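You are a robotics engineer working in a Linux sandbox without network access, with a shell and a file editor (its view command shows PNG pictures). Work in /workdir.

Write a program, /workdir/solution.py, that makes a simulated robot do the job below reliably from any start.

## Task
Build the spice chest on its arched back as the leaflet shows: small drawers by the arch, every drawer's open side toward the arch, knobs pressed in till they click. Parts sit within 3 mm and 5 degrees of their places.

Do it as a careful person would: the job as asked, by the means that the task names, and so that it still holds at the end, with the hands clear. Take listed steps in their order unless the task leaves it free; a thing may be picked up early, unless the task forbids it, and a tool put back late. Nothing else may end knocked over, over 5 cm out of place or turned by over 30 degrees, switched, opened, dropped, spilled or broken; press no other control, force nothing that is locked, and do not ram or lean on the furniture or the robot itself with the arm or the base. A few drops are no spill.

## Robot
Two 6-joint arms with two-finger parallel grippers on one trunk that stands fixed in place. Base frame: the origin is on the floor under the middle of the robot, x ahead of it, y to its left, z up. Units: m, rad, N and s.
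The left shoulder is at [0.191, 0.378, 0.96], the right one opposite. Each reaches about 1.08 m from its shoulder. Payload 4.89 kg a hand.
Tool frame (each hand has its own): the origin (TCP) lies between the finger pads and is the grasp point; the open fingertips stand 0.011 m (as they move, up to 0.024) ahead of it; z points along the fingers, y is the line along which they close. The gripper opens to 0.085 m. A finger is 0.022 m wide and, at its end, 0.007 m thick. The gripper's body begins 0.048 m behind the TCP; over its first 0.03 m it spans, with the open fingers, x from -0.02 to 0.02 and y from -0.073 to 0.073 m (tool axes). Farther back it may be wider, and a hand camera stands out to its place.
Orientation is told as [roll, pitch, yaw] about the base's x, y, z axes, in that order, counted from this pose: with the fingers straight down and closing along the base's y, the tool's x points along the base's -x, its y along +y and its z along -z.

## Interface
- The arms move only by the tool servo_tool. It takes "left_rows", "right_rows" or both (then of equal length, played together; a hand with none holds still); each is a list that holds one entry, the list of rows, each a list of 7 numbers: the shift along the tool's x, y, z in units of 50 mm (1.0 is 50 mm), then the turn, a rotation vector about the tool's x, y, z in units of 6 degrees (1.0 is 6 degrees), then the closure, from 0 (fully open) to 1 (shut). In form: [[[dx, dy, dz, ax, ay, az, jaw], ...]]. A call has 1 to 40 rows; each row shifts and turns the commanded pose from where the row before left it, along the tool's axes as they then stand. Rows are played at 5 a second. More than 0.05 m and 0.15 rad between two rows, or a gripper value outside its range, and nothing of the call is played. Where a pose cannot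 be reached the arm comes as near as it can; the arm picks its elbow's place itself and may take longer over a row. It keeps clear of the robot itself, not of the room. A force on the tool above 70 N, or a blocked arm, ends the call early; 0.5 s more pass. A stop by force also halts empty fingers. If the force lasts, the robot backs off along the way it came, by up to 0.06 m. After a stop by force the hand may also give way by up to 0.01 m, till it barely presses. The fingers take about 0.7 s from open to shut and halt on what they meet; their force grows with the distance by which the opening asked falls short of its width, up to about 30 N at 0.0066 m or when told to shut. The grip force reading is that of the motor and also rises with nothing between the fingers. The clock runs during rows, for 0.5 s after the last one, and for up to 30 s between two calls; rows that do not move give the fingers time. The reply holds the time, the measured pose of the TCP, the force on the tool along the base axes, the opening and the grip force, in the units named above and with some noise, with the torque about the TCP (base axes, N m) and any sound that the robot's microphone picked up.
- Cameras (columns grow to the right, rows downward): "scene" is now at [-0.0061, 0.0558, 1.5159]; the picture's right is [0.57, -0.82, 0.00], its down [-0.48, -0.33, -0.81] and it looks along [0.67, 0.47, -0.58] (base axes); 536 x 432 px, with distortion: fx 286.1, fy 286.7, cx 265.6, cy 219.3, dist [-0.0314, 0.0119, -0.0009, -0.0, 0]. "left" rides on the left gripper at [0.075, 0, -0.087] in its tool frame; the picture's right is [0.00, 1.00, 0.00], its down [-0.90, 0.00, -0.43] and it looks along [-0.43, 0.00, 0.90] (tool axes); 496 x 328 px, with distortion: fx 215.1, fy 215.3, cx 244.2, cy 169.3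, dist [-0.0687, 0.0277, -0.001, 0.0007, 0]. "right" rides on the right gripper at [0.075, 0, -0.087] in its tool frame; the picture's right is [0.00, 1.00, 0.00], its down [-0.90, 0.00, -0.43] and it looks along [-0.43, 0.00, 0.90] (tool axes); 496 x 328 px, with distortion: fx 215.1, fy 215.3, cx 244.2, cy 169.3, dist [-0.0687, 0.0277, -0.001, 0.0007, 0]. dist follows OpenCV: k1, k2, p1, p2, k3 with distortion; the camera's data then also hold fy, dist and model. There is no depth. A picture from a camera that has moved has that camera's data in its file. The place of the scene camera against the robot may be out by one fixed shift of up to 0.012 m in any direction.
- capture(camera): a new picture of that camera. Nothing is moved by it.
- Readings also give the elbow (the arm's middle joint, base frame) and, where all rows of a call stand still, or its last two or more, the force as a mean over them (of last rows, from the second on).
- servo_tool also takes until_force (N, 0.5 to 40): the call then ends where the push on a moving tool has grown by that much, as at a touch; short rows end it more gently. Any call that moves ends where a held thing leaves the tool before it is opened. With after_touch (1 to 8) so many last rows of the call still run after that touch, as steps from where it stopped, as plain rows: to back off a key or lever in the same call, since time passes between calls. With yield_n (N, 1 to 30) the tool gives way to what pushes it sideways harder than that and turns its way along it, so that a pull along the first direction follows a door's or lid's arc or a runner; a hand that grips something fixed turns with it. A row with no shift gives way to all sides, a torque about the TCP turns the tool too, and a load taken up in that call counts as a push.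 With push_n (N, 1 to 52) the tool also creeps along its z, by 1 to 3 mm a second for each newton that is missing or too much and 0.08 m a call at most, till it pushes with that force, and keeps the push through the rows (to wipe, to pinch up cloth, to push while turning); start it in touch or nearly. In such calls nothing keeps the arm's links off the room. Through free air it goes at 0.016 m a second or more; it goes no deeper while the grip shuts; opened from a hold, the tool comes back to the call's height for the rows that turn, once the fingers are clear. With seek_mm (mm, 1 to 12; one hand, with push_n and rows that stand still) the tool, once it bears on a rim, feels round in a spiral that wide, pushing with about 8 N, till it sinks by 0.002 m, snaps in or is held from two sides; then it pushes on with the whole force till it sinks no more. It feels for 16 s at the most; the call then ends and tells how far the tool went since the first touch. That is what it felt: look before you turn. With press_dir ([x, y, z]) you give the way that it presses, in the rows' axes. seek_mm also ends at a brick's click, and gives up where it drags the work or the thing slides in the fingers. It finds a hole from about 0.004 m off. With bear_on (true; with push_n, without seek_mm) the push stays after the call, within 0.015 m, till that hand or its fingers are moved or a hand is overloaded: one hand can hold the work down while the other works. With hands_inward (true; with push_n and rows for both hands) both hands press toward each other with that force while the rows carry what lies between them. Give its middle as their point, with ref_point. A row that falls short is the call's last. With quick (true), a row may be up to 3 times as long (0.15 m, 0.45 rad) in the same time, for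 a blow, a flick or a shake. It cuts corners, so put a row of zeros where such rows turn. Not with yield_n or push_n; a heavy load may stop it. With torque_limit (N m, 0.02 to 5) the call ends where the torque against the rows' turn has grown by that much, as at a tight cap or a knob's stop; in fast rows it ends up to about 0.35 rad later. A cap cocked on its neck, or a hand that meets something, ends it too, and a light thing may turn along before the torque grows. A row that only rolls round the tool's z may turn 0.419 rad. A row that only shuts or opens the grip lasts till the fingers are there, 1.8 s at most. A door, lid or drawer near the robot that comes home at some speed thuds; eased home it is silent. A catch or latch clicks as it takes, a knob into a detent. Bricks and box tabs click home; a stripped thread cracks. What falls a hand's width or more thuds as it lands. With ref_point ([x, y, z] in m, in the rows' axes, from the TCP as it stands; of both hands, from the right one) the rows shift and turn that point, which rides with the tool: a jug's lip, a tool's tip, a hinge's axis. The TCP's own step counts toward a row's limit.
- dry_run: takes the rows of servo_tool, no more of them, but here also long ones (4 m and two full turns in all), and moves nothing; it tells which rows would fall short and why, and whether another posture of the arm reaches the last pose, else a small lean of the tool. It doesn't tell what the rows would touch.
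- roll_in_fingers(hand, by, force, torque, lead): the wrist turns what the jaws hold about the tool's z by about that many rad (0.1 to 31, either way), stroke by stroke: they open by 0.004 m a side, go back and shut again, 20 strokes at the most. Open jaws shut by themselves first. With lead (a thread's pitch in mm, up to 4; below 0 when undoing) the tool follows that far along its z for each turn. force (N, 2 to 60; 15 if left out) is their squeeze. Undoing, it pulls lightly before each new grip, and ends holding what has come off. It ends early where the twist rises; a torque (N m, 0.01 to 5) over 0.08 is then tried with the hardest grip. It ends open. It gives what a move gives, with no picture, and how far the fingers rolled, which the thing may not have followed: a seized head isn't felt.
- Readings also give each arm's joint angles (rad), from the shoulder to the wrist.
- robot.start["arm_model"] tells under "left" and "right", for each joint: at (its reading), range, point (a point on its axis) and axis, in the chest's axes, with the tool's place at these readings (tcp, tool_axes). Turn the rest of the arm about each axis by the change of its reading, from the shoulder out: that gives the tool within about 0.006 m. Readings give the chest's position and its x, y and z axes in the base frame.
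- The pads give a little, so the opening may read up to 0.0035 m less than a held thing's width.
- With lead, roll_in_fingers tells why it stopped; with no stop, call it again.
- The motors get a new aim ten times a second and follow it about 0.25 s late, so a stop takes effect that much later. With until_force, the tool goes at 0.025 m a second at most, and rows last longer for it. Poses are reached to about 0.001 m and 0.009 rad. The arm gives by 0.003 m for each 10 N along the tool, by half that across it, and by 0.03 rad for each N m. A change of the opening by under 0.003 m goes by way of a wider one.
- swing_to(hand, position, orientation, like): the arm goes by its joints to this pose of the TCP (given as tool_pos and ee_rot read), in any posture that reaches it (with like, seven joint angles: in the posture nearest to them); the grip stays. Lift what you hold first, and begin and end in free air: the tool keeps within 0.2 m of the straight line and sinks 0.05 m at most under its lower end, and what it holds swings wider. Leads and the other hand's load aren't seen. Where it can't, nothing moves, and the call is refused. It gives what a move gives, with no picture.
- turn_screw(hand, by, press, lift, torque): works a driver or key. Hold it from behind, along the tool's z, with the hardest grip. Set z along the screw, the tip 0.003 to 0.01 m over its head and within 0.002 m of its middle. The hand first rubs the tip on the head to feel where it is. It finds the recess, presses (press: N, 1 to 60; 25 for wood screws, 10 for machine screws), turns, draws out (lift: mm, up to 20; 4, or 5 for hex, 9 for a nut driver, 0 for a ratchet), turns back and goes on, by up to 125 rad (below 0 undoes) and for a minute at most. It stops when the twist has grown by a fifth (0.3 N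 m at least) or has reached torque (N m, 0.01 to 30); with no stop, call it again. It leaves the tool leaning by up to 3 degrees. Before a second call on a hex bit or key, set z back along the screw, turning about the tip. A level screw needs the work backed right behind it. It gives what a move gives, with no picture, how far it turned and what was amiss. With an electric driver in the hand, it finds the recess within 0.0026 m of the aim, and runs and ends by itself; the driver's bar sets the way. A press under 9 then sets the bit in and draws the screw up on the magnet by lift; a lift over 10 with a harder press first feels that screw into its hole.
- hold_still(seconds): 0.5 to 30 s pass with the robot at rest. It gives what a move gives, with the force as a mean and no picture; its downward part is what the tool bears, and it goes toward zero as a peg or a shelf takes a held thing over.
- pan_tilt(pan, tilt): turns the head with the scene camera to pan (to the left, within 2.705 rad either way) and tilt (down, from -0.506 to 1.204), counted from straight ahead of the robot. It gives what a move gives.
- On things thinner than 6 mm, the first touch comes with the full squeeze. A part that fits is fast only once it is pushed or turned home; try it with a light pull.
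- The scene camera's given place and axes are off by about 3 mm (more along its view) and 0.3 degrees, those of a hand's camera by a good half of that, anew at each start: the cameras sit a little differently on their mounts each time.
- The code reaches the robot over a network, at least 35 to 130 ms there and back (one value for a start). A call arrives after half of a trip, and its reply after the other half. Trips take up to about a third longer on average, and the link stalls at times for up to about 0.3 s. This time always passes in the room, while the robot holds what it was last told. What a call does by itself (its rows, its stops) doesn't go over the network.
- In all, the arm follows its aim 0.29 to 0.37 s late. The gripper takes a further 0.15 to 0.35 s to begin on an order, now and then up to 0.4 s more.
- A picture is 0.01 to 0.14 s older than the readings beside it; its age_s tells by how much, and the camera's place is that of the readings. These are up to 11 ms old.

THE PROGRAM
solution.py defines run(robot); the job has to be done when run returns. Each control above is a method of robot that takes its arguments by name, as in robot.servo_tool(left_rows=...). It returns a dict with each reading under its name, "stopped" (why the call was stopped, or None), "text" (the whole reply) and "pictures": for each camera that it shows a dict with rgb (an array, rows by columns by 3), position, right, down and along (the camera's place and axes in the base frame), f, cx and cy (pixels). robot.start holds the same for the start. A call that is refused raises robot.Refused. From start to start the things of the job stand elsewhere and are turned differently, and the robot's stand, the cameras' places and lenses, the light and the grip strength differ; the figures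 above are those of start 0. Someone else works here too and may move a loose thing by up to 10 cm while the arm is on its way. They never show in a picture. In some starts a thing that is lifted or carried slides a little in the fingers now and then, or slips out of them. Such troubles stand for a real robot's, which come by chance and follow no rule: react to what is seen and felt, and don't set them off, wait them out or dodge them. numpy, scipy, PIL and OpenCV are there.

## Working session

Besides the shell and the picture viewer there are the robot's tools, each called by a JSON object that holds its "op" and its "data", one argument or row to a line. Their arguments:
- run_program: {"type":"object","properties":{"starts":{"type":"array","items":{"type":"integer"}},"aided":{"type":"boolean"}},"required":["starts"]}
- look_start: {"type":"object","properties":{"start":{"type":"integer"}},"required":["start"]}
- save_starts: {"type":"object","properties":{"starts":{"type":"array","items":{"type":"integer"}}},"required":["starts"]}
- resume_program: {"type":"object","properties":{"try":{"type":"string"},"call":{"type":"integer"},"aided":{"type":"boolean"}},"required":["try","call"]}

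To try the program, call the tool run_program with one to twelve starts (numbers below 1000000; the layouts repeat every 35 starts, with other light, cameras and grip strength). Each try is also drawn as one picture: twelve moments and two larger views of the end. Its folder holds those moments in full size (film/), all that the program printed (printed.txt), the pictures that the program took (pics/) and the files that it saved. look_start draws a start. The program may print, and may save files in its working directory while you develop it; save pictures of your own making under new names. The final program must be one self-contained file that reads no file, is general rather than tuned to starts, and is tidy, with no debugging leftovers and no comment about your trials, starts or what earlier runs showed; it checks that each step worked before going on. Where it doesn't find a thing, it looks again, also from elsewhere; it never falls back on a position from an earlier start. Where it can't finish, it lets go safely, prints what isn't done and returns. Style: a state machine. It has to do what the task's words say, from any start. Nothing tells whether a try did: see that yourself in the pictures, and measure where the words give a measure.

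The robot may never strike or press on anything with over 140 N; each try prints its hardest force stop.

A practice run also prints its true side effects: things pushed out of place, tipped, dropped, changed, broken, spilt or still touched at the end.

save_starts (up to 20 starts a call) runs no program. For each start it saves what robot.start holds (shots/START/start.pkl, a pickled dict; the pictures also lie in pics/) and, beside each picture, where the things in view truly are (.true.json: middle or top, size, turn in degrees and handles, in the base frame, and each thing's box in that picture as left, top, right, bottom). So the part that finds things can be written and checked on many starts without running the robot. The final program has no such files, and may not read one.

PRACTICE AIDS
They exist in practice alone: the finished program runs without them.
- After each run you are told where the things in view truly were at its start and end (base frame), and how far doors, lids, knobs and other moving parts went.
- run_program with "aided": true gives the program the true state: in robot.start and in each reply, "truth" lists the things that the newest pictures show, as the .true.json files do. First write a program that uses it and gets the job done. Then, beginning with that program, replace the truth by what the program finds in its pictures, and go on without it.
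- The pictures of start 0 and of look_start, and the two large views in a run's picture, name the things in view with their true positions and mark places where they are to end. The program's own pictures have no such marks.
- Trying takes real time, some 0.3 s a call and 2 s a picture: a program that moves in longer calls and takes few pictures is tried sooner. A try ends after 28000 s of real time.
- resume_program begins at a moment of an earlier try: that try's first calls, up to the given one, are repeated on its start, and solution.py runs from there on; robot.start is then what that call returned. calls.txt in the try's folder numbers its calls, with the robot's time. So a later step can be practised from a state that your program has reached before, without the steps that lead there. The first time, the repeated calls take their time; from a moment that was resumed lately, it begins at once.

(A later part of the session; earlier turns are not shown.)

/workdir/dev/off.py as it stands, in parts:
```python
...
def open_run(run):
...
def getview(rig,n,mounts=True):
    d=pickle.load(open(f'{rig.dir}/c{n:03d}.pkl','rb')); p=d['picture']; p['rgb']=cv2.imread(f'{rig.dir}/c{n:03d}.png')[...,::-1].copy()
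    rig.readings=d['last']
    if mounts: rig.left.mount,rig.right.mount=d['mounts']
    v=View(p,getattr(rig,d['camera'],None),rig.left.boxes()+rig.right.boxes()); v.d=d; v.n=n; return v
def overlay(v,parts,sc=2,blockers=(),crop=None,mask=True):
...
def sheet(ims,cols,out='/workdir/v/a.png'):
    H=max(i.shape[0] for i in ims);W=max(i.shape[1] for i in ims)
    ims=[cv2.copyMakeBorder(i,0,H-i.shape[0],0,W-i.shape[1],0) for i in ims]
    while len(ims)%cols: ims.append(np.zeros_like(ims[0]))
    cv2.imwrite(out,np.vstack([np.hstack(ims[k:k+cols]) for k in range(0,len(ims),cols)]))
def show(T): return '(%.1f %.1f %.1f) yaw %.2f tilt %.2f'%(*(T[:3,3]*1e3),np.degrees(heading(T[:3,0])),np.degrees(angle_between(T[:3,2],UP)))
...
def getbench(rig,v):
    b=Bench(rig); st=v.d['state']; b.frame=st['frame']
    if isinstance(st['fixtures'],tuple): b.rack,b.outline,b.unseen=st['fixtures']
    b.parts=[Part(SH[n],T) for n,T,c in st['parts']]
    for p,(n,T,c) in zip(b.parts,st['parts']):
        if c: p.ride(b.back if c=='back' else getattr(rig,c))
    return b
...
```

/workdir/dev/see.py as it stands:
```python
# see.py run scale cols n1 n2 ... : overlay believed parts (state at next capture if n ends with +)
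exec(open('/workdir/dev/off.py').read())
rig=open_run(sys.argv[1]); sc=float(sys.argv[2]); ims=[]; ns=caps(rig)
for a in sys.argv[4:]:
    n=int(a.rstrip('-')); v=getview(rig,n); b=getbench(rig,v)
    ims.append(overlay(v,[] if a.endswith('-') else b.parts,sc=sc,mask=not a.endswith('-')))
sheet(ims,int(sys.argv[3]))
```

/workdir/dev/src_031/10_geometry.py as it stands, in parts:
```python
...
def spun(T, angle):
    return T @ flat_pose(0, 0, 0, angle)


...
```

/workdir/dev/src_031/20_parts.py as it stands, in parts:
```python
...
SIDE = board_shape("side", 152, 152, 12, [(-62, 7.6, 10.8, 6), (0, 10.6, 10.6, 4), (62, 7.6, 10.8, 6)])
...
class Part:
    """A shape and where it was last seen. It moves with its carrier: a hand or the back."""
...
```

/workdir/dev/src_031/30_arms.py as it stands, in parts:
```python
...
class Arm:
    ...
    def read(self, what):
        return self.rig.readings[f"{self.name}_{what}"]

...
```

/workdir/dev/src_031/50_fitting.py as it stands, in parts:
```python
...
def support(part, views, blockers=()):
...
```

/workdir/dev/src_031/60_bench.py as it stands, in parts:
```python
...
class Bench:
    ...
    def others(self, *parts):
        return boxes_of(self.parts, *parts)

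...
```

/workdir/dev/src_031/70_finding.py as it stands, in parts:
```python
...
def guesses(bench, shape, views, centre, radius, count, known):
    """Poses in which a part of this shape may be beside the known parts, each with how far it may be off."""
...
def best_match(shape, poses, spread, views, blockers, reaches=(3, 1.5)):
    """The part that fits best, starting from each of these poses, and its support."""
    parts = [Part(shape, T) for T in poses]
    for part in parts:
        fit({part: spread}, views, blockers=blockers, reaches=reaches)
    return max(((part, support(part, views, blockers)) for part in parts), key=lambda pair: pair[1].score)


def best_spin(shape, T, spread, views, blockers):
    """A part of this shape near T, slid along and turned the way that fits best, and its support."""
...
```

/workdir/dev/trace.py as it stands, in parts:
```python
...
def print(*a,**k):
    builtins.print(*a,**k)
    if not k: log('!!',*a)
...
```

```bash
cd /workdir; awk '/>> select side/{c++} c>=3' runs/031_start93/log.txt | head -150 | cut -c1-200
```

```text
>> select side cpu20
>> pick side cpu20
  #103 t184.3 r202 Lx21 [0.7041,0.2286,0.8212] [-0.005,0.113,1.534] F[0.6,-0.4,-0.4] w0.0854   
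  #104 capture left
  #105 t185.8 r204 Lx3 [0.7035,0.224,0.7892] [-0.003,0.112,1.542] F[-0.4,0.3,-1.4] w0.0854   
  #106 t187.2 r205 Lx3 [0.7044,0.2223,0.7752] [-0.004,0.111,1.534] F[-0.1,-0.5,0.0] w0.0854 {'until_force': 8}  
  #107 t189.6 r209 Lx2 [0.704,0.2226,0.7753] [-0.007,0.112,1.532] F[-0.08,-0.11,-0.13] w0.0701   
   grasped side left cost 0.51 (705.7 263.2 754.1) yaw -92.22 tilt 89.60 w 0.0701 [0.6 -0.1 -0.5]mm [0 -1 -1]mrad sup 0.67 151
  #108 t191.2 r213 Lx4 [0.704,0.2217,0.8009] [-0.007,0.112,1.532] F[0.7,0.6,-1.5] w0.0701   
>> dispatch side cpu20
>> hand_over side cpu20
  #109 t197.1 r224 Lx24 [0.6976,0.0197,0.9001] [-0.695,-0.469,-0.225] F[-0.2,-0.28,-0.2] w0.0701   
  #110 t202.4 r232 Rx22 [0.7025,-0.0686,0.9695] [-0.827,0.375,3.035] F[-0.24,0.24,0.27] w0.05   
  #111 capture left
  #112 capture right
  #113 t204.4 r239 Rx3 [0.7125,-0.0408,0.9553] [-0.773,0.464,3.126] F[0.6,0.6,0.4] w0.0301   
  #114 t206.8 r243 Rx8 [0.7254,-0.0166,0.9337] [-0.773,0.463,3.126] F[0.2,-0.1,1.0] w0.0301 {'until_force': 8}  
  #115 t208.6 r245 Rx2 [0.7254,-0.0161,0.9331] [-0.775,0.461,3.122] F[-0.32,0.52,0.37] w0.0119   
   grasped side right cost 0.14 (737.4 5.3 914.2) yaw 172.43 tilt 55.02 w 0.0119 [-1.1 -8.3 -0.1]mm [-2 -4 122]mrad sup 0.72 245
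  #116 t210.1 r247 Lx2 [0.6978,0.0196,0.9] [-0.693,-0.471,-0.223] F[0.11,-0.2,-0.56] w0.0835   
  #117 t212.1 r249 Lx6 [0.6934,0.0385,0.9439] [-0.693,-0.471,-0.223] F[-0.7,1.0,-0.2] w0.0835   
  #118 t214.7 r252 Lx9 [0.5034,0.3449,1.0379] [-0.005,-0.007,-0.176] F[0.4,0.3,0.0] w0.0835   
>> dispatch side cpu21
>> carry side cpu21
  #119 t223.5 r263 Rx40 [0.7043,0.048,0.8712] [-0.026,-0.08,-1.834] F[0.1,-1.1,-0.4] w0.0119   
  #120 t224.9 r265 Rx2 [0.7035,0.0513,0.8682] [-0.005,-0.133,-2.086] F[0.2,-0.2,-1.0] w0.0119   
  #121 t226.8 r266 Rx6 [0.7035,0.0511,0.8423] [-0.003,-0.136,-2.086] F[0.4,0.0,0.3] w0.0119 {'until_force': 4}  
>> align side cpu21
  #122 t229.4 r270 Lx9 [0.5872,0.0639,0.9136] [-0.002,-0.777,-0.118] F[0.0,0.4,-0.2] w0.0835   
  #123 capture left
  #124 t232.3 r273 Lx10 [0.6582,0.1562,0.9131] [0.0,-0.777,-1.168] F[0.1,0.1,0.9] w0.0835   
  #125 capture left
  #126 t235.2 r276 Lx10 [0.5865,0.0639,0.9148] [-0.002,-0.778,-0.119] F[0.4,-0.8,1.3] w0.0835   
  #127 capture right
   at [-1.0 -1.1 27.7]mm [-0 -2 -6]mrad slid [0.7 0.0 0.3]mm [3 -6 -6]mrad chest (789.8 -1.2 748.7) yaw -29.57  sup 0.60 369 0.86 698
   orient flip False [   0.   -175.73  -62.37 -113.17] (702.4 49.5 811.4) yaw -119.90 tilt 0.10
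>> enter side cpu22
  #128 t237.6 r279 Rx4 [0.7037,0.0494,0.8302] [-0.003,-0.136,-2.086] F[0.1,-0.8,-0.2] w0.0119   
  #129 t238.5 r280 Rx1 [0.7035,0.0504,0.8288] [0.004,-0.133,-2.078] F[0.5,-0.1,0.8] w0.0119   
  #130 t241.0 r282 Rx11 [0.7037,0.0509,0.8267] [0.003,-0.138,-2.079] F[0.5,0.6,1.0] w0.0119 {'until_force': 8} stopped in row 9 (right hand): the force on the tool changed by as much as was asked; the
   h [-0.8 -0.4 12.4]mm [6 -4 2]mrad *
  #131 t242.7 r284 Rx4 [0.7043,0.0498,0.8306] [0.003,-0.136,-2.079] F[-0.9,-0.2,0.5] w0.0119   
  #132 capture left
  #133 capture right
   at [17.9 0.8 15.9]mm [6 1 5]mrad slid [18.9 0.1 0.1]mm [3 -3 -4]mrad chest (789.8 -1.3 748.8) yaw -29.58  sup 0.87 209 0.93 408
  #134 t245.0 r288 Rx4 [0.713,0.0662,0.8293] [-0.007,-0.133,-2.077] F[-0.1,0.1,0.5] w0.0119   
  #135 t245.9 r289 Rx1 [0.7137,0.065,0.8298] [-0.003,-0.14,-2.088] F[-0.8,0.2,-0.2] w0.0119   
  #136 t246.9 r290 Rx1 [0.713,0.0652,0.8299] [-0.003,-0.14,-2.088] F[0.1,0.0,-0.4] w0.0119   
  #137 t247.9 r290 Rx1 [0.7139,0.0649,0.8296] [0.0,-0.128,-2.079] F[1.0,-0.5,-0.5] w0.0119   
  #138 t248.9 r291 Rx1 [0.713,0.0662,0.8294] [-0.004,-0.14,-2.079] F[0.4,-0.5,-0.4] w0.0119   
  #139 t251.4 r294 Rx11 [0.713,0.0655,0.8264] [-0.004,-0.143,-2.077] F[0.1,0.6,0.5] w0.0119 {'until_force': 8} stopped in row 10 (right hand): the force on the tool changed by as much as was asked; th
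   h [0.2 0.4 11.9]mm [-1 -6 6]mrad *
  #140 t253.0 r295 Rx4 [0.713,0.0653,0.8298] [-0.004,-0.143,-2.077] F[-0.4,-0.5,-0.3] w0.0119   
  #141 capture left
  #142 capture right
   at [0.3 0.5 15.3]mm [-5 -3 9]mrad slid [18.8 0.2 0.1]mm [-1 0 -1]mrad chest (789.8 -1.4 748.8) yaw -29.61  sup 0.87 186 0.94 449
  #143 t254.5 r298 Rx2 [0.7122,0.0666,0.8297] [-0.003,-0.143,-2.091] F[-0.1,0.3,0.6] w0.0119   
  #144 t255.4 r299 Rx1 [0.7122,0.0666,0.8296] [0.005,-0.138,-2.092] F[-1.1,-0.4,-0.3] w0.0119   
  #145 t256.4 r300 Rx1 [0.712,0.0655,0.8296] [0.005,-0.138,-2.084] F[-0.1,0.3,0.7] w0.0119   
  #146 t257.4 r301 Rx1 [0.7118,0.0655,0.8293] [-0.003,-0.141,-2.084] F[0.1,-0.4,-0.5] w0.0119   
  #147 t258.3 r301 Rx1 [0.7119,0.0666,0.83] [-0.003,-0.141,-2.084] F[-0.3,0.2,0.0] w0.0119   
  #148 t261.5 r304 Rx12 [0.7118,0.0665,0.8188] [-0.002,-0.141,-2.084] F[-0.7,0.2,0.7] w0.0119 {'until_force': 8}  
   h [-0.2 -1.2 4.3]mm [-3 -1 3]mrad 
  #149 capture left
  #150 capture right
   at [-0.1 -0.7 4.4]mm [-2 -1 4]mrad slid [18.8 0.2 0.2]mm [0 -0 0]mrad chest (789.5 -1.1 748.8) yaw -29.63  sup 0.86 184 0.92 453
>> slide_home side cpu23
  #151 t263.6 r307 Rx4 [0.7118,0.0664,0.8148] [-0.002,-0.138,-2.082] F[-1.0,-1.1,4.9] w0.0119 {'until_force': 9}  
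   h [-0.1 -0.6 0.3]mm [-2 2 6]mrad 
  #152 t265.4 r310 Rx6 [0.7118,0.0665,0.8148] [-0.002,-0.138,-2.084] F[0.3,-0.4,0.7] w0.0119 {'until_force': 7} stopped in row 6 (right hand): the force on the tool changed by as much as was asked; th
   h [-0.2 -0.7 0.3]mm [-2 2 4]mrad *
  #153 t267.0 r311 Rx2 [0.7117,0.0665,0.8148] [-0.002,-0.139,-2.084] F[0.04,-0.25,0.44] w0.0249   
  #154 t269.0 r311 Rx6 [0.7139,0.0709,0.8753] [-0.002,-0.138,-2.084] F[-0.4,0.3,1.1] w0.0249   
>> check plain dovetailed board cpu23
  #155 capture left
  #156 capture right
   sits side 0.2 [-0.4 -0.7 0.1]mm [-3 1 -2]mrad sup 0.81 334 chest 0.93
>> choose plain dovetailed board cpu23
>> select plain dovetailed board cpu23
>> pick plain dovetailed board cpu23
  #157 t274.5 r316 Lx18 [0.7961,0.2624,0.8795] [0.0,-0.002,-1.569] F[0.2,0.9,-0.6] w0.0505   
  #158 capture left
  #159 t276.1 r317 Lx3 [0.7945,0.2617,0.8477] [0.001,0.007,-1.578] F[0.2,0.4,0.0] w0.0302   
  #160 t278.4 r319 Lx8 [0.7945,0.2621,0.8116] [0.007,-0.004,-1.571] F[0.0,-0.2,0.6] w0.0302 {'until_force': 8}  
  #161 t280.2 r319 Lx2 [0.7945,0.262,0.8115] [0.007,-0.004,-1.573] F[0.34,-0.23,0.36] w0.0119   
   grasped plain dovetailed board left cost 0.00 (794.7 262.2 780.6) yaw 89.88 tilt 0.40 w 0.0119 [0.2 0.5 -0.1]mm [-0 -0 -1]mrad sup 0.83 132
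  #162 t281.8 r321 Lx4 [0.7942,0.2622,0.8367] [0.005,-0.003,-1.573] F[0.7,-0.3,-1.0] w0.0119   
>> dispatch plain dovetailed board cpu23
>> carry plain dovetailed board cpu23
  #163 t286.2 r323 Rx18 [0.5081,-0.4196,1.0406] [0.004,-0.003,-0.004] F[0.3,-0.3,0.1] w0.0249   
  #164 t290.1 r327 Lx15 [0.7586,-0.056,0.9256] [-0.002,-0.007,-0.513] F[0.1,-0.5,-0.7] w0.0119   
  #165 t291.9 r328 Lx5 [0.7597,-0.0539,0.9007] [-0.002,-0.007,-0.513] F[0.5,-0.7,-0.8] w0.0119 {'until_force': 4}  
>> align plain dovetailed board cpu23
  #166 t295.7 r331 Rx15 [0.7588,-0.1413,0.9312] [0.005,-0.929,1.554] F[-0.2,-0.1,0.0] w0.0852   
  #167 capture right
  #168 t298.8 r334 Rx11 [0.6464,-0.1171,0.9811] [-0.002,-0.777,0.51] F[-0.1,0.0,0.9] w0.0852   
  #169 capture right
  #170 t301.9 r337 Rx11 [0.7588,-0.1421,0.9314] [-0.007,-0.934,1.561] F[0.6,-0.1,-0.6] w0.0852   
  #171 capture left
   at [-0.8 -1.0 85.8]mm [-4 5 0]mrad slid [0.2 -0.1 0.4]mm [-6 0 -1]mrad chest (788.5 -0.6 749.0) yaw -29.47  sup 0.88 350 0.82 1314
>> enter plain dovetailed board cpu24
  #172 t303.7 r339 Lx4 [0.7585,-0.0541,0.8873] [-0.005,0.002,-0.513] F[-0.9,-0.1,-0.5] w0.0119   
  #173 t305.8 r341 Lx11 [0.7583,-0.0543,0.8837] [-0.005,0.005,-0.513] F[-0.2,-0.1,-0.1] w0.0119 {'until_force': 2.5} stopped in row 7 (left hand): the force on the tool changed by as much as was asked
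   h [0.2 -0.3 69.1]mm [-1 -5 0]mrad *
  #174 t307.4 r343 Lx4 [0.7585,-0.054,0.8892] [-0.005,0.002,-0.513] F[1.3,0.4,-1.0] w0.0119   
  #175 capture left
  #176 capture right
   at [0.3 -0.5 74.8]mm [3 -9 4]mrad slid [0.1 -0.2 0.5]mm [-2 -7 4]mrad chest (788.8 -0.4 748.9) yaw -29.39  sup 0.87 170 0.76 696
  #177 t308.9 r345 Lx2 [0.7583,-0.0563,0.8879] [-0.002,-0.005,-0.522] F[0.7,0.0,-0.9] w0.0119   
  #178 t309.9 r346 Lx1 [0.7576,-0.0547,0.8871] [-0.002,-0.007,-0.513] F[-0.4,-0.2,-1.5] w0.0119   
  #179 t310.8 r347 Lx1 [0.7571,-0.0552,0.8869] [-0.002,-0.005,-0.513] F[-0.2,0.6,-2.1] w0.0119   
  #180 t311.8 r348 Lx1 [0.7585,-0.0555,0.8875] [-0.001,-0.005,-0.522] F[0.2,-0.7,-0.7] w0.0119   
  #181 t312.8 r348 Lx1 [0.7577,-0.0548,0.8879] [0.002,-0.012,-0.515] F[0.2,0.2,-1.5] w0.0119   
  #182 t314.6 r350 Lx12 [0.7576,-0.0543,0.885] [0.0,-0.007,-0.515] F[1.2,0.7,1.0] w0.0119 {'until_force': 2.5} stopped in row 6 (left hand): the force on the tool changed by as much as was asked; the 
   h [0.7 0.1 70.6]mm [-2 -0 2]mrad *
  #183 t316.2 r351 Lx4 [0.7575,-0.0553,0.8883] [0.0,-0.012,-0.516] F[-0.3,0.0,-1.0] w0.0119   
  #184 capture left
  #185 capture right
   at [0.0 0.9 74.0]mm [-1 6 1]mrad slid [0.1 -0.3 0.5]mm [-1 -6 2]mrad chest (788.8 -0.5 748.9) yaw -29.48  sup 0.83 170 0.77 700
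  #186 t317.7 r354 Lx2 [0.7587,-0.0533,0.8882] [-0.004,-0.003,-0.515] F[0.8,-0.4,-0.4] w0.0119   
  #187 t318.7 r354 Lx1 [0.7585,-0.0545,0.8867] [0.0,-0.011,-0.517] F[-0.5,0.4,-1.3] w0.0119   
  #188 t319.7 r356 Lx1 [0.7586,-0.0543,0.8873] [0.0,-0.01,-0.515] F[-0.5,-0.1,-0.4] w0.0119   
  #189 t321.5 r357 Lx11 [0.7585,-0.0534,0.8849] [0.0,-0.005,-0.515] F[0.1,-1.0,0.3] w0.0119 {'until_force': 2.5} stopped in row 6 (left hand): the force on the tool changed by as much as was asked; th
   h [0.3 -1.3 70.6]mm [-1 -1 2]mrad *
  #190 t323.0 r358 Lx4 [0.7582,-0.0534,0.8886] [0.0,-0.007,-0.515] F[-0.6,-0.7,-0.9] w0.0119   
  #191 capture left
  #192 capture right
   at [0.4 -1.3 74.2]mm [1 2 -2]mrad slid [-0.0 -0.2 0.6]mm [1 -5 0]mrad chest (788.6 -0.6 749.0) yaw -29.36  sup 0.84 170 0.73 734
  #193 t324.5 r361 Lx2 [0.7574,-0.0545,0.8872] [0.0,-0.009,-0.517] F[0.0,0.6,-1.1] w0.0119   
  #194 t326.4 r362 Lx11 [0.7575,-0.0543,0.8843] [0.0,-0.002,-0.515] F[-0.2,-0.6,0.3] w0.0119 {'until_force': 2.5} stopped in row 6 (left hand): the force on the tool changed by as much as was asked; t
   h [0.8 -0.2 69.9]mm [1 -3 -2]mrad *
  #195 t328.0 r364 Lx4 [0.7575,-0.0542,0.8887] [0.0,-0.005,-0.515] F[0.0,-0.4,-1.1] w0.0119   
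  #196 capture left
  #197 capture right
   at [0.8 -0.1 74.2]mm [1 -2 1]mrad slid [0.1 -0.1 0.4]mm [1 -7 2]mrad chest (788.8 -0.6 748.9) yaw -29.42  sup 0.84 170 0.75 689
  #198 t329.5 r366 Lx2 [0.7591,-0.0556,0.8872] [0.0,-0.005,-0.515] F[1.0,-0.5,-2.0] w0.0119   
  #199 t331.4 r368 Lx11 [0.7589,-0.0555,0.8841] [0.0,0.002,-0.515] F[0.4,-0.6,0.5] w0.0119 {'until_force': 2.5} stopped in row 7 (left hand): the force on the tool changed by as much as was asked; the
   h [-0.8 0.4 69.6]mm [1 -9 1]mrad *
  #200 t333.0 r369 Lx4 [0.7589,-0.0557,0.8885] [0.003,-0.007,-0.515] F[0.1,-0.6,-1.2] w0.0119   
  #201 capture left
  #202 capture right
   at [-1.1 0.3 74.4]mm [-3 -0 -2]mrad slid [0.1 -0.1 0.7]mm [-0 -8 -1]mrad chest (788.8 -0.8 748.8) yaw -29.45  sup 0.84 170 0.78 719
  #203 t334.4 r371 Lx2 [0.7569,-0.0553,0.887] [0.003,-0.007,-0.515] F[0.3,0.8,-0.7] w0.0119   
  #204 t335.4 r372 Lx1 [0.7558,-0.0551,0.8877] [-0.007,-0.002,-0.515] F[0.1,0.1,-0.6] w0.0119   
  #205 t336.4 r373 Lx1 [0.7571,-0.0564,0.8876] [-0.003,-0.011,-0.515] F[-0.1,1.1,-0.5] w0.0119   
  #206 t337.3 r374 Lx1 [0.7564,-0.0554,0.8862] [0.004,-0.007,-0.515] F[0.4,-0.3,-0.5] w0.0119   
  #207 t338.3 r375 Lx1 [0.7564,-0.0551,0.8874] [0.004,-0.007,-0.506] F[-0.1,0.0,0.1] w0.0119   
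  #208 t340.2 r376 Lx12 [0.7559,-0.0552,0.8846] [0.004,-0.005,-0.508] F[-0.3,-0.1,-0.7] w0.0119 {'until_force': 2.5} stopped in row 7 (left hand): the force on the tool changed by as much as was asked
   h [1.8 1.4 70.5]mm [-4 -2 5]mrad *
  #209 t341.8 r377 Lx4 [0.7569,-0.0555,0.8881] [0.003,-0.007,-0.506] F[0.1,-0.7,-0.7] w0.0119   
```

View /workdir/runs/031_start93/film/11_1521s.png

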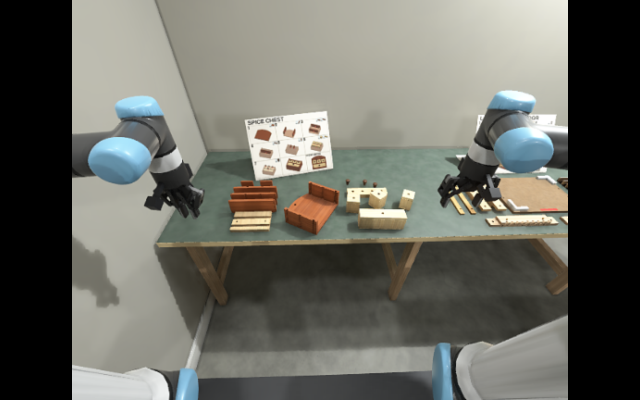

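```bash
cd /workdir; python3 dev/see.py 031_start93 1.5 2 123- 125- 149- 155- 167- 169-
```

```text
(no output)
```

View /workdir/v/a.png

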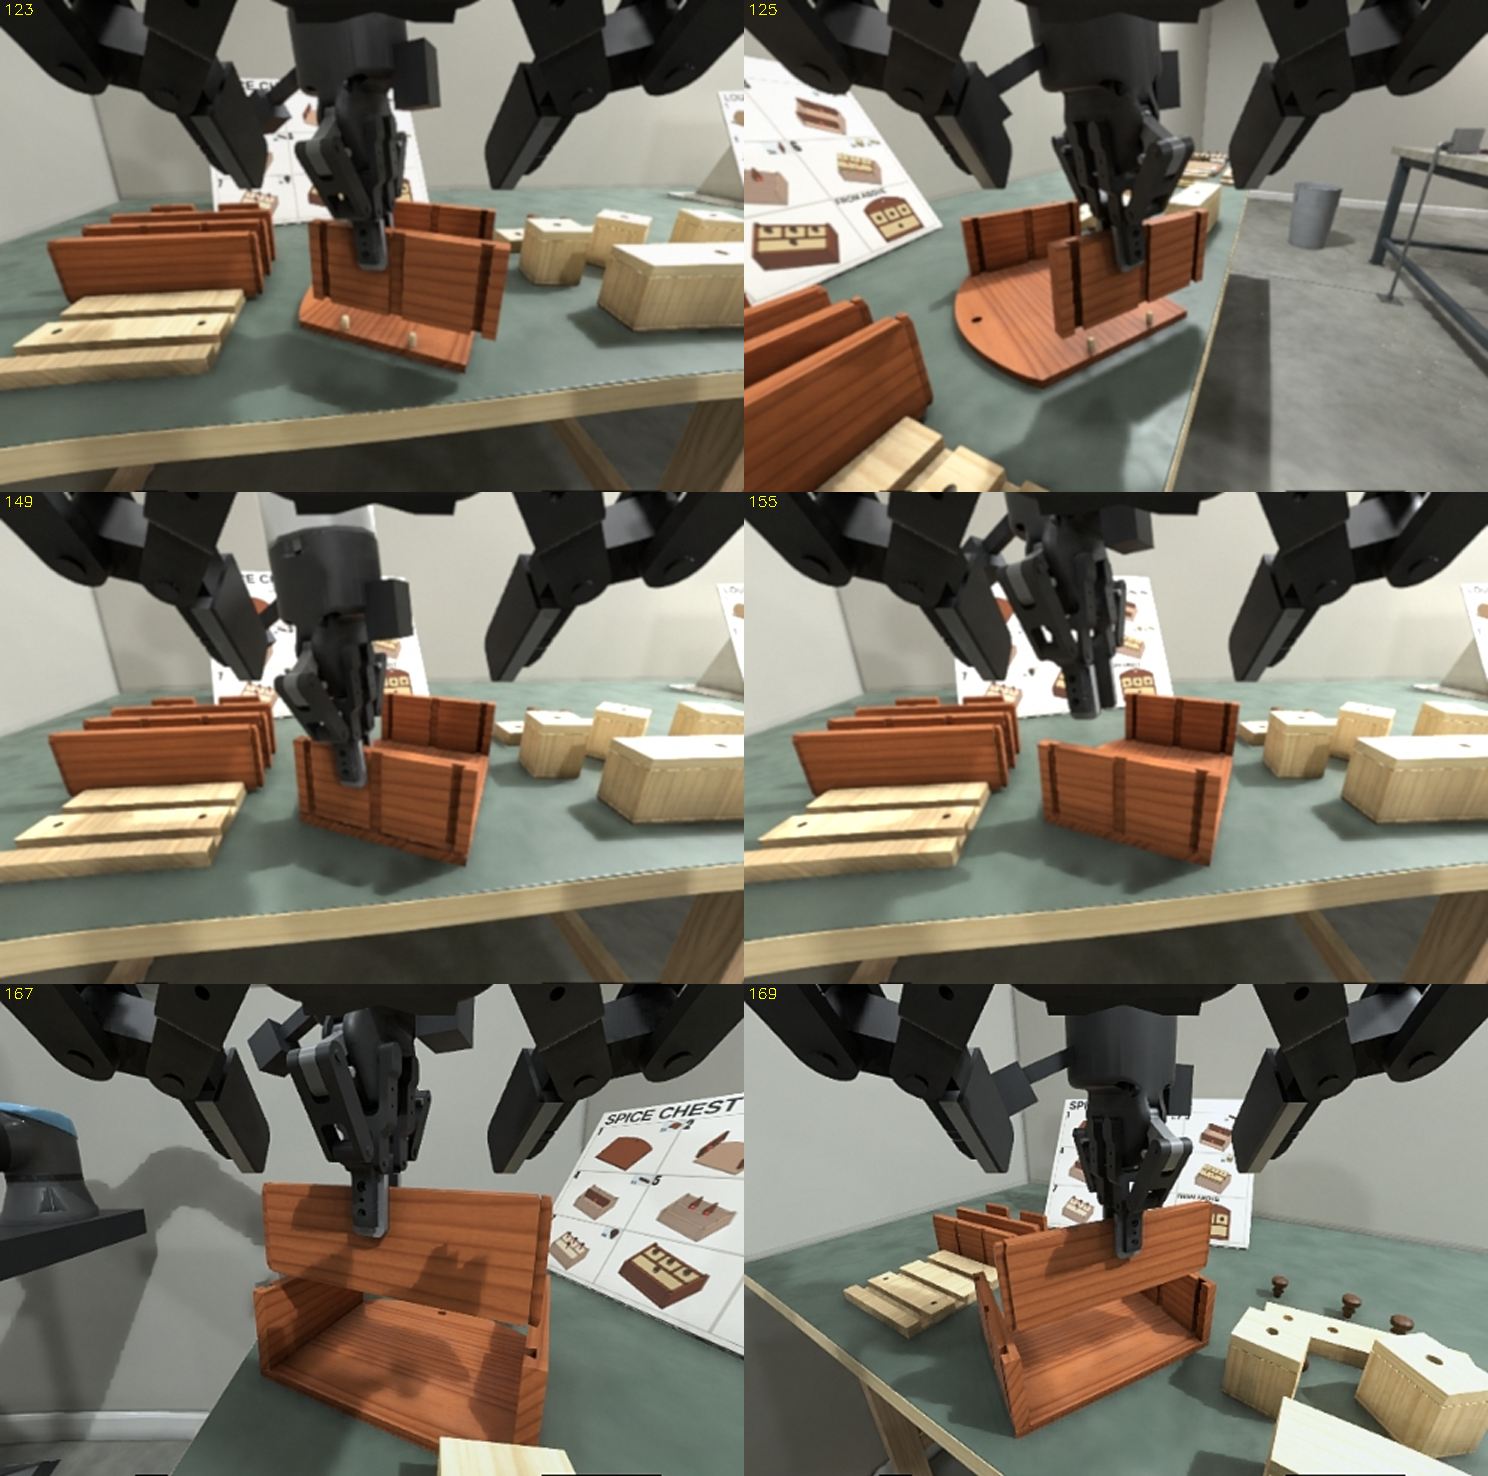

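```bash
cd /workdir; grep -n 'capture\|>>\|found' runs/031_start93/log.txt | sed -n 38,70p | cut -c1-120; python3 dev/see.py 031_start93 1.5 2 65 67 104 111 112 123
```

```text
66:  #40 capture right
68:  #42 capture right
69:   found small drawer (822.4 -425.6 774.5) yaw 154.36 tilt 0.06
71:>> choose side cpu14
72:>> make_room side cpu14
73:>> draw_near side cpu14
75:  #44 capture right
83:>> choose side cpu14
84:>> make_room side cpu14
85:>> choose side cpu14
86:>> select side cpu14
87:>> pick side cpu14
90:  #53 capture right
96:>> dispatch side cpu14
97:>> carry side cpu14
100:>> recover side cpu15
103:>> choose side cpu15
104:>> survey side cpu15
107:  #63 capture left
109:  #65 capture left
111:  #67 capture left
112:   found side (705.7 263.8 753.9) yaw -92.00 tilt 89.73
114:>> choose side cpu17
115:>> select side cpu17
116:>> pick side cpu19
118:  #69 capture left
124:>> dispatch side cpu19
125:>> hand_over side cpu19
128:  #76 capture left
129:  #77 capture right
138:>> dispatch side cpu19
139:>> carry side cpu19
142:>> align side cpu19
```

View /workdir/v/a.png

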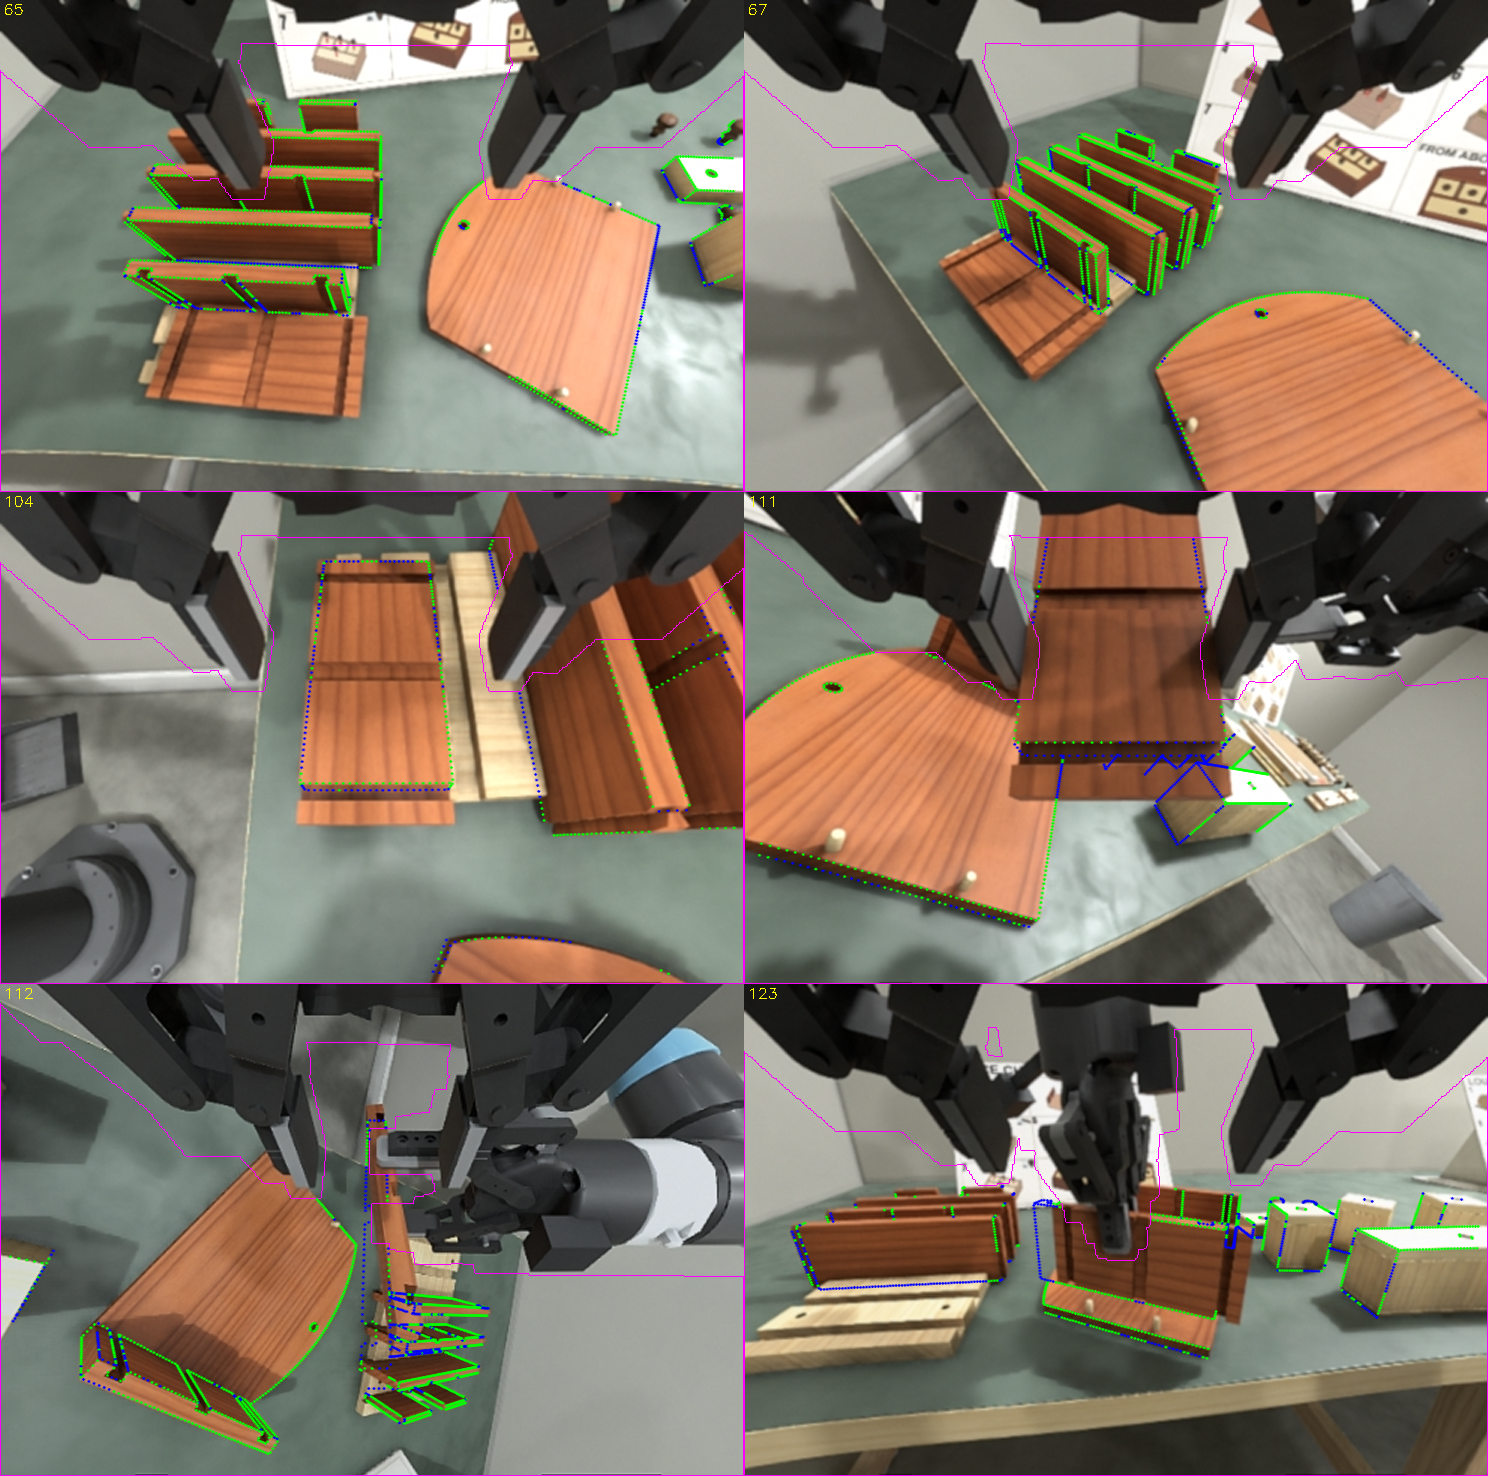

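```bash
cd /workdir; cat dev/src/65_strays.py; cat > /tmp/t1.py <<'E'
exec(open('/workdir/dev/off.py').read())
rig=open_run('031_start93')
vs=[getview(rig,n) for n in (63,65,67)]; b=getbench(rig,vs[-1])
b2=getbench(rig,getview(rig,69))
p=[p for p in b2.parts if p.shape is SIDE and abs(p.T[2,2])<.5][0]
print(show(p.T),support(p,vs,b2.others(p)+b2.rack))
c=np.array([.7056,.262,.78])
for T,sp in guesses(b,SIDE,vs,c,0.22,3,b.parts):
    q=Part(SIDE,T); print('guess',show(T),support(q,vs,b.others()+b.rack))
    T=best_match(SIDE,[spun(T,y) for y in (0,-.04,.04)],sp,vs,b.others()+b.rack,(4,2))[0].T
    print('   fit',show(T),support(Part(SIDE,T),vs,b.others()+b.rack))
    r=best_spin(SIDE,T,sp,vs,b.others()+b.rack); print('   spin',show(r[0].T),r[1],r[1].score)
sheet([overlay(v,[p],sc=3,crop=(p.p,600),blockers=b2.others(p)+b2.rack) for v in vs],3)
E
python3 /tmp/t1.py
```

```text
# --------------------------------------------------------------------------------------
# Guessing the pose of a box-like part that lies anyhow, from its straight edges.
# --------------------------------------------------------------------------------------

BOX_EDGES = np.array([pair for pair in itertools.combinations(range(8), 2) if pair[0] ^ pair[1] in (1, 2, 4)])
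SLANTS = 12


def slant(ends):
    run = ends[..., 1, :] - ends[..., 0, :]
    return np.arctan2(run[..., 1], run[..., 0]) * SLANTS / np.pi


class Sketch:
    """The straight edges of one material in a picture that no known part accounts for."""

    def __init__(self, view, material, known):
        self.view, wood = view, view.maps[material]
        ends = [np.zeros((0, 2, 2))]
        for image in (16 * np.sqrt(view.rgb[..., 0]), 16 * np.sqrt(view.rgb[..., 2]), 120 * wood):
            large = cv2.resize(image.astype(np.uint8), None, fx=2, fy=2, interpolation=cv2.INTER_CUBIC)
            lines = cv2.createLineSegmentDetector(cv2.LSD_REFINE_STD, 0.6, 0.6, 1.0).detect(large)[0]
            if lines is not None:
                ends.append(lines.reshape(-1, 2, 2) / 2 - 0.25)
        ends = np.vstack(ends)
        unexplained = view.free * cv2.dilate(wood, np.ones((5, 5)))
        for part in known:
            for u, v in visible_edges(part, view, boxes_of(known, part))[1]:
                cv2.circle(unexplained, (round(u), round(v)), 2, 0, -1)
        self.ends = ends[(norm(ends[:, 1] - ends[:, 0]) > 9) & (sample(unexplained, spaced(ends, 9)).mean(1) > 0.4)]
        drawn = np.ones((SLANTS,) + wood.shape, np.uint8)
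        for (a, b), k in zip(self.ends.round().astype(int).tolist(), np.floor(slant(self.ends)).astype(int)):
            cv2.line(drawn[k % SLANTS], a, b, 0)
            cv2.line(drawn[(k + 1) % SLANTS], a, b, 0)
        self.distance = np.minimum([cv2.distanceTransform(layer, cv2.DIST_L2, 3) for layer in drawn], 99)

    def bears_out(self, ends, blur):
        """The share of each line, given by its ends' pixels, that runs along an edge of the sketch."""
        u, v = np.moveaxis(np.clip(spaced(ends, 5).round().astype(int), 0, self.view.size - 1), -1, 0)
        layer = slant(ends).round().astype(int)[..., None] % SLANTS
        return np.exp(-0.5 * (self.distance[layer, v, u] / blur) ** 2).mean(-1)


def lines_in_space(sketches, centre, radius, floor, count):
    """The ends of the straight edges on which the sketches agree best."""
    lines = [np.zeros((0, 2, 3))]
    for a, b in itertools.permutations([sketch for sketch in sketches if len(sketch.ends)], 2):
        rays, others = a.view.rays(a.ends), b.view.rays(b.ends)
        normals = np.cross(others[:, 0], others[:, 1])
        depths = normals @ (b.view.eye - a.view.eye) / (rays @ normals.T + 1e-12)
        ends = (a.view.eye + depths.transpose(2, 0, 1)[..., None] * rays).reshape(-1, 2, 3)
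        within = (norm(ends[..., :2] - centre[:2]) < radius) & (np.abs(ends[..., 2] - floor - 0.095) < 0.1)
        ends = ends[within.all(1) & (np.abs(norm(ends[:, 1] - ends[:, 0]) - 0.11) < 0.095)]
        lines.append(ends[b.bears_out(b.view.project(ends), 1.2) > 0.5])
    lines = np.vstack(lines)
    agreed = sum(sketch.bears_out(sketch.view.project(lines), 1.2) ** 2 for sketch in sketches)
    lines, best = lines[np.argsort(-agreed - 8 * np.minimum(norm(lines[:, 1] - lines[:, 0]), 0.06))], []
    while len(lines) and len(best) < count:
        a, b = lines[0]
        best.append((a, b))
        lines = lines[norm(np.cross(lines - a, unit(b - a))).max(1) > 3 * MM]
    return best


def boxes_along(a, b, half):
    """Poses of a box with these half sizes that has one of its edges along the line from a to b."""
    way, length = unit(b - a), norm(b - a)
    rolls = Rotation.from_rotvec(np.outer(np.arange(60) * np.pi / 30, way)).as_matrix() @ axes(way, UP + 1e-3)
    for k, side, end in itertools.product(range(3), (1, -1), (1, 0, -1)):
        own = np.roll(half, -k - 1)
        if own[2] > max(0.02, length / 2 - 4 * MM):
            poses = np.tile(np.eye(4), (len(rolls), 1, 1))
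            poses[:, :3, :3] = np.roll(rolls, k + 1, 2)
            poses[:, :3, 3] = (a + b) / 2 + rolls @ (own[0], side * own[1], end * (own[2] - length / 2))
            yield from poses


def match_box(shape, views, centre, radius, floor, count, known):
    """The likeliest poses of a part that may lie or lean in any way."""
    sketches = [Sketch(view, shape.material, known) for view in views]
    lines = lines_in_space(sketches, centre, radius, floor, 30)
    poses = np.reshape([T for a, b in lines for T in boxes_along(a, b, shape.half)], (-1, 4, 4))
    poses = poses[poses[:, 2, 3] - np.abs(poses[:, 2, :3]) @ shape.half > floor - 6 * MM]
    points = poses[:, None, :3, 3] + (SIGNS * shape.half) @ poses[:, :3, :3].transpose(0, 2, 1)
    faces = SIGNS[BOX_EDGES].mean(1)
    score = np.zeros(len(poses))
    for sketch in sketches:
        uv = sketch.view.project(points)
        eye = np.einsum("nk,nka->na", sketch.view.eye - poses[:, :3, 3], poses[:, :3, :3])
        weight = (faces * eye[:, None] > shape.half).any(2) * np.sqrt((faces == 0) @ shape.half)
        wood = sample(sketch.view.maps[shape.material], 0.65 * uv + 0.35 * uv.mean(1, keepdims=True)).mean(1)
        score += wood * (weight * sketch.bears_out(uv[:, BOX_EDGES], 2.5)).sum(1) / (weight.sum(1) + 1e-9)
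    best = []
    for T in poses[np.argsort(-score)[:400]]:
        alike = any(norm(D[:3, 3]) < 0.012 and np.abs(D.diagonal()).min() > 0.97 for D in (inv(T) @ B for B in best))
        if len(best) < count and not alike and clearance([(T, shape.half)], boxes_of(known)) > -8 * MM:
            best.append(T)
    return best


(705.7 263.8 753.9) yaw -92.00 tilt 89.73 Support(share=0.8081386999529319, count=420)
guess (851.5 251.9 780.7) yaw 90.31 tilt 0.00 Support(share=0.6678662439506616, count=323)
   fit (851.9 250.9 780.7) yaw 89.95 tilt 0.01 Support(share=0.640796346816808, count=324)
   spin (851.9 238.7 780.7) yaw -90.12 tilt 0.01 Support(share=0.6917899385417166, count=414) 100.10103455627065
guess (781.5 275.9 780.7) yaw 90.31 tilt 0.00 Support(share=0.34395204440771454, count=622)
   fit (783.4 278.1 780.8) yaw 89.96 tilt 0.02 Support(share=0.43633681243831696, count=645)
   spin (783.4 261.0 780.8) yaw -90.25 tilt 0.03 Support(share=0.5013456534512283, count=474) 24.3378397358822
guess (781.5 243.9 780.7) yaw 90.31 tilt 0.00 Support(share=0.3745191886196986, count=649)
   fit (783.5 245.3 780.7) yaw 89.88 tilt 0.03 Support(share=0.4793262133895692, count=664)
   spin (783.7 245.1 780.7) yaw -90.23 tilt 0.05 Support(share=0.5243851314956415, count=485) 36.07678877538611
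guess (704.3 256.4 753.6) yaw 88.58 tilt 89.14 Support(share=0.50799024253218, count=376)
   fit (705.4 256.3 754.6) yaw 88.01 tilt 90.10 Support(share=0.7583938076863056, count=391)
   spin (705.0 246.2 755.4) yaw 88.00 tilt 90.00 Support(share=0.7077435668433083, count=693) 178.61629182241265
guess (704.5 257.7 765.6) yaw 88.58 tilt 89.14 Support(share=0.4986322517296497, count=480)
   fit (705.3 258.7 761.1) yaw 87.94 tilt 91.82 Support(share=0.6367046292686833, count=415)
   spin (705.6 262.2 758.5) yaw -92.17 tilt 88.79 Support(share=0.6576973290111402, count=421) 87.44057551369002
guess (775.6 46.4 761.5) yaw 149.19 tilt 77.92 Support(share=0.30905594133344816, count=547)
   fit (776.7 45.3 760.4) yaw 148.23 tilt 81.58 Support(share=0.3924409532731844, count=538)
   spin (776.1 44.6 761.1) yaw 149.17 tilt 85.76 Support(share=0.4535390672955628, count=535) 1.8934010031260997
guess (764.0 36.3 781.4) yaw 150.21 tilt 71.96 Support(share=0.2502481517514097, count=512)
   fit (763.9 36.8 782.3) yaw 150.64 tilt 73.27 Support(share=0.3422929041954885, count=505)
   spin (763.8 36.8 782.7) yaw 150.63 tilt 73.10 Support(share=0.34812272757914914, count=505) -51.44802257252969
guess (776.6 48.4 772.4) yaw 149.19 tilt 59.92 Support(share=0.42421570765099953, count=581)
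   fit (776.2 48.3 773.5) yaw 148.73 tilt 60.32 Support(share=0.45561913098857565, count=581)
   spin (773.6 49.8 774.0) yaw 148.61 tilt 60.04 Support(share=0.4678838576041777, count=597) 10.676662989694094
guess (766.4 39.2 792.7) yaw 150.21 tilt 108.04 Support(share=0.23779903526506904, count=833)
   fit (765.8 39.7 791.9) yaw 150.59 tilt 108.83 Support(share=0.2846304833984777, count=816)
   spin (762.7 41.4 791.9) yaw 150.54 tilt 71.18 Support(share=0.4157343466073782, count=517) -17.715342803985486
```

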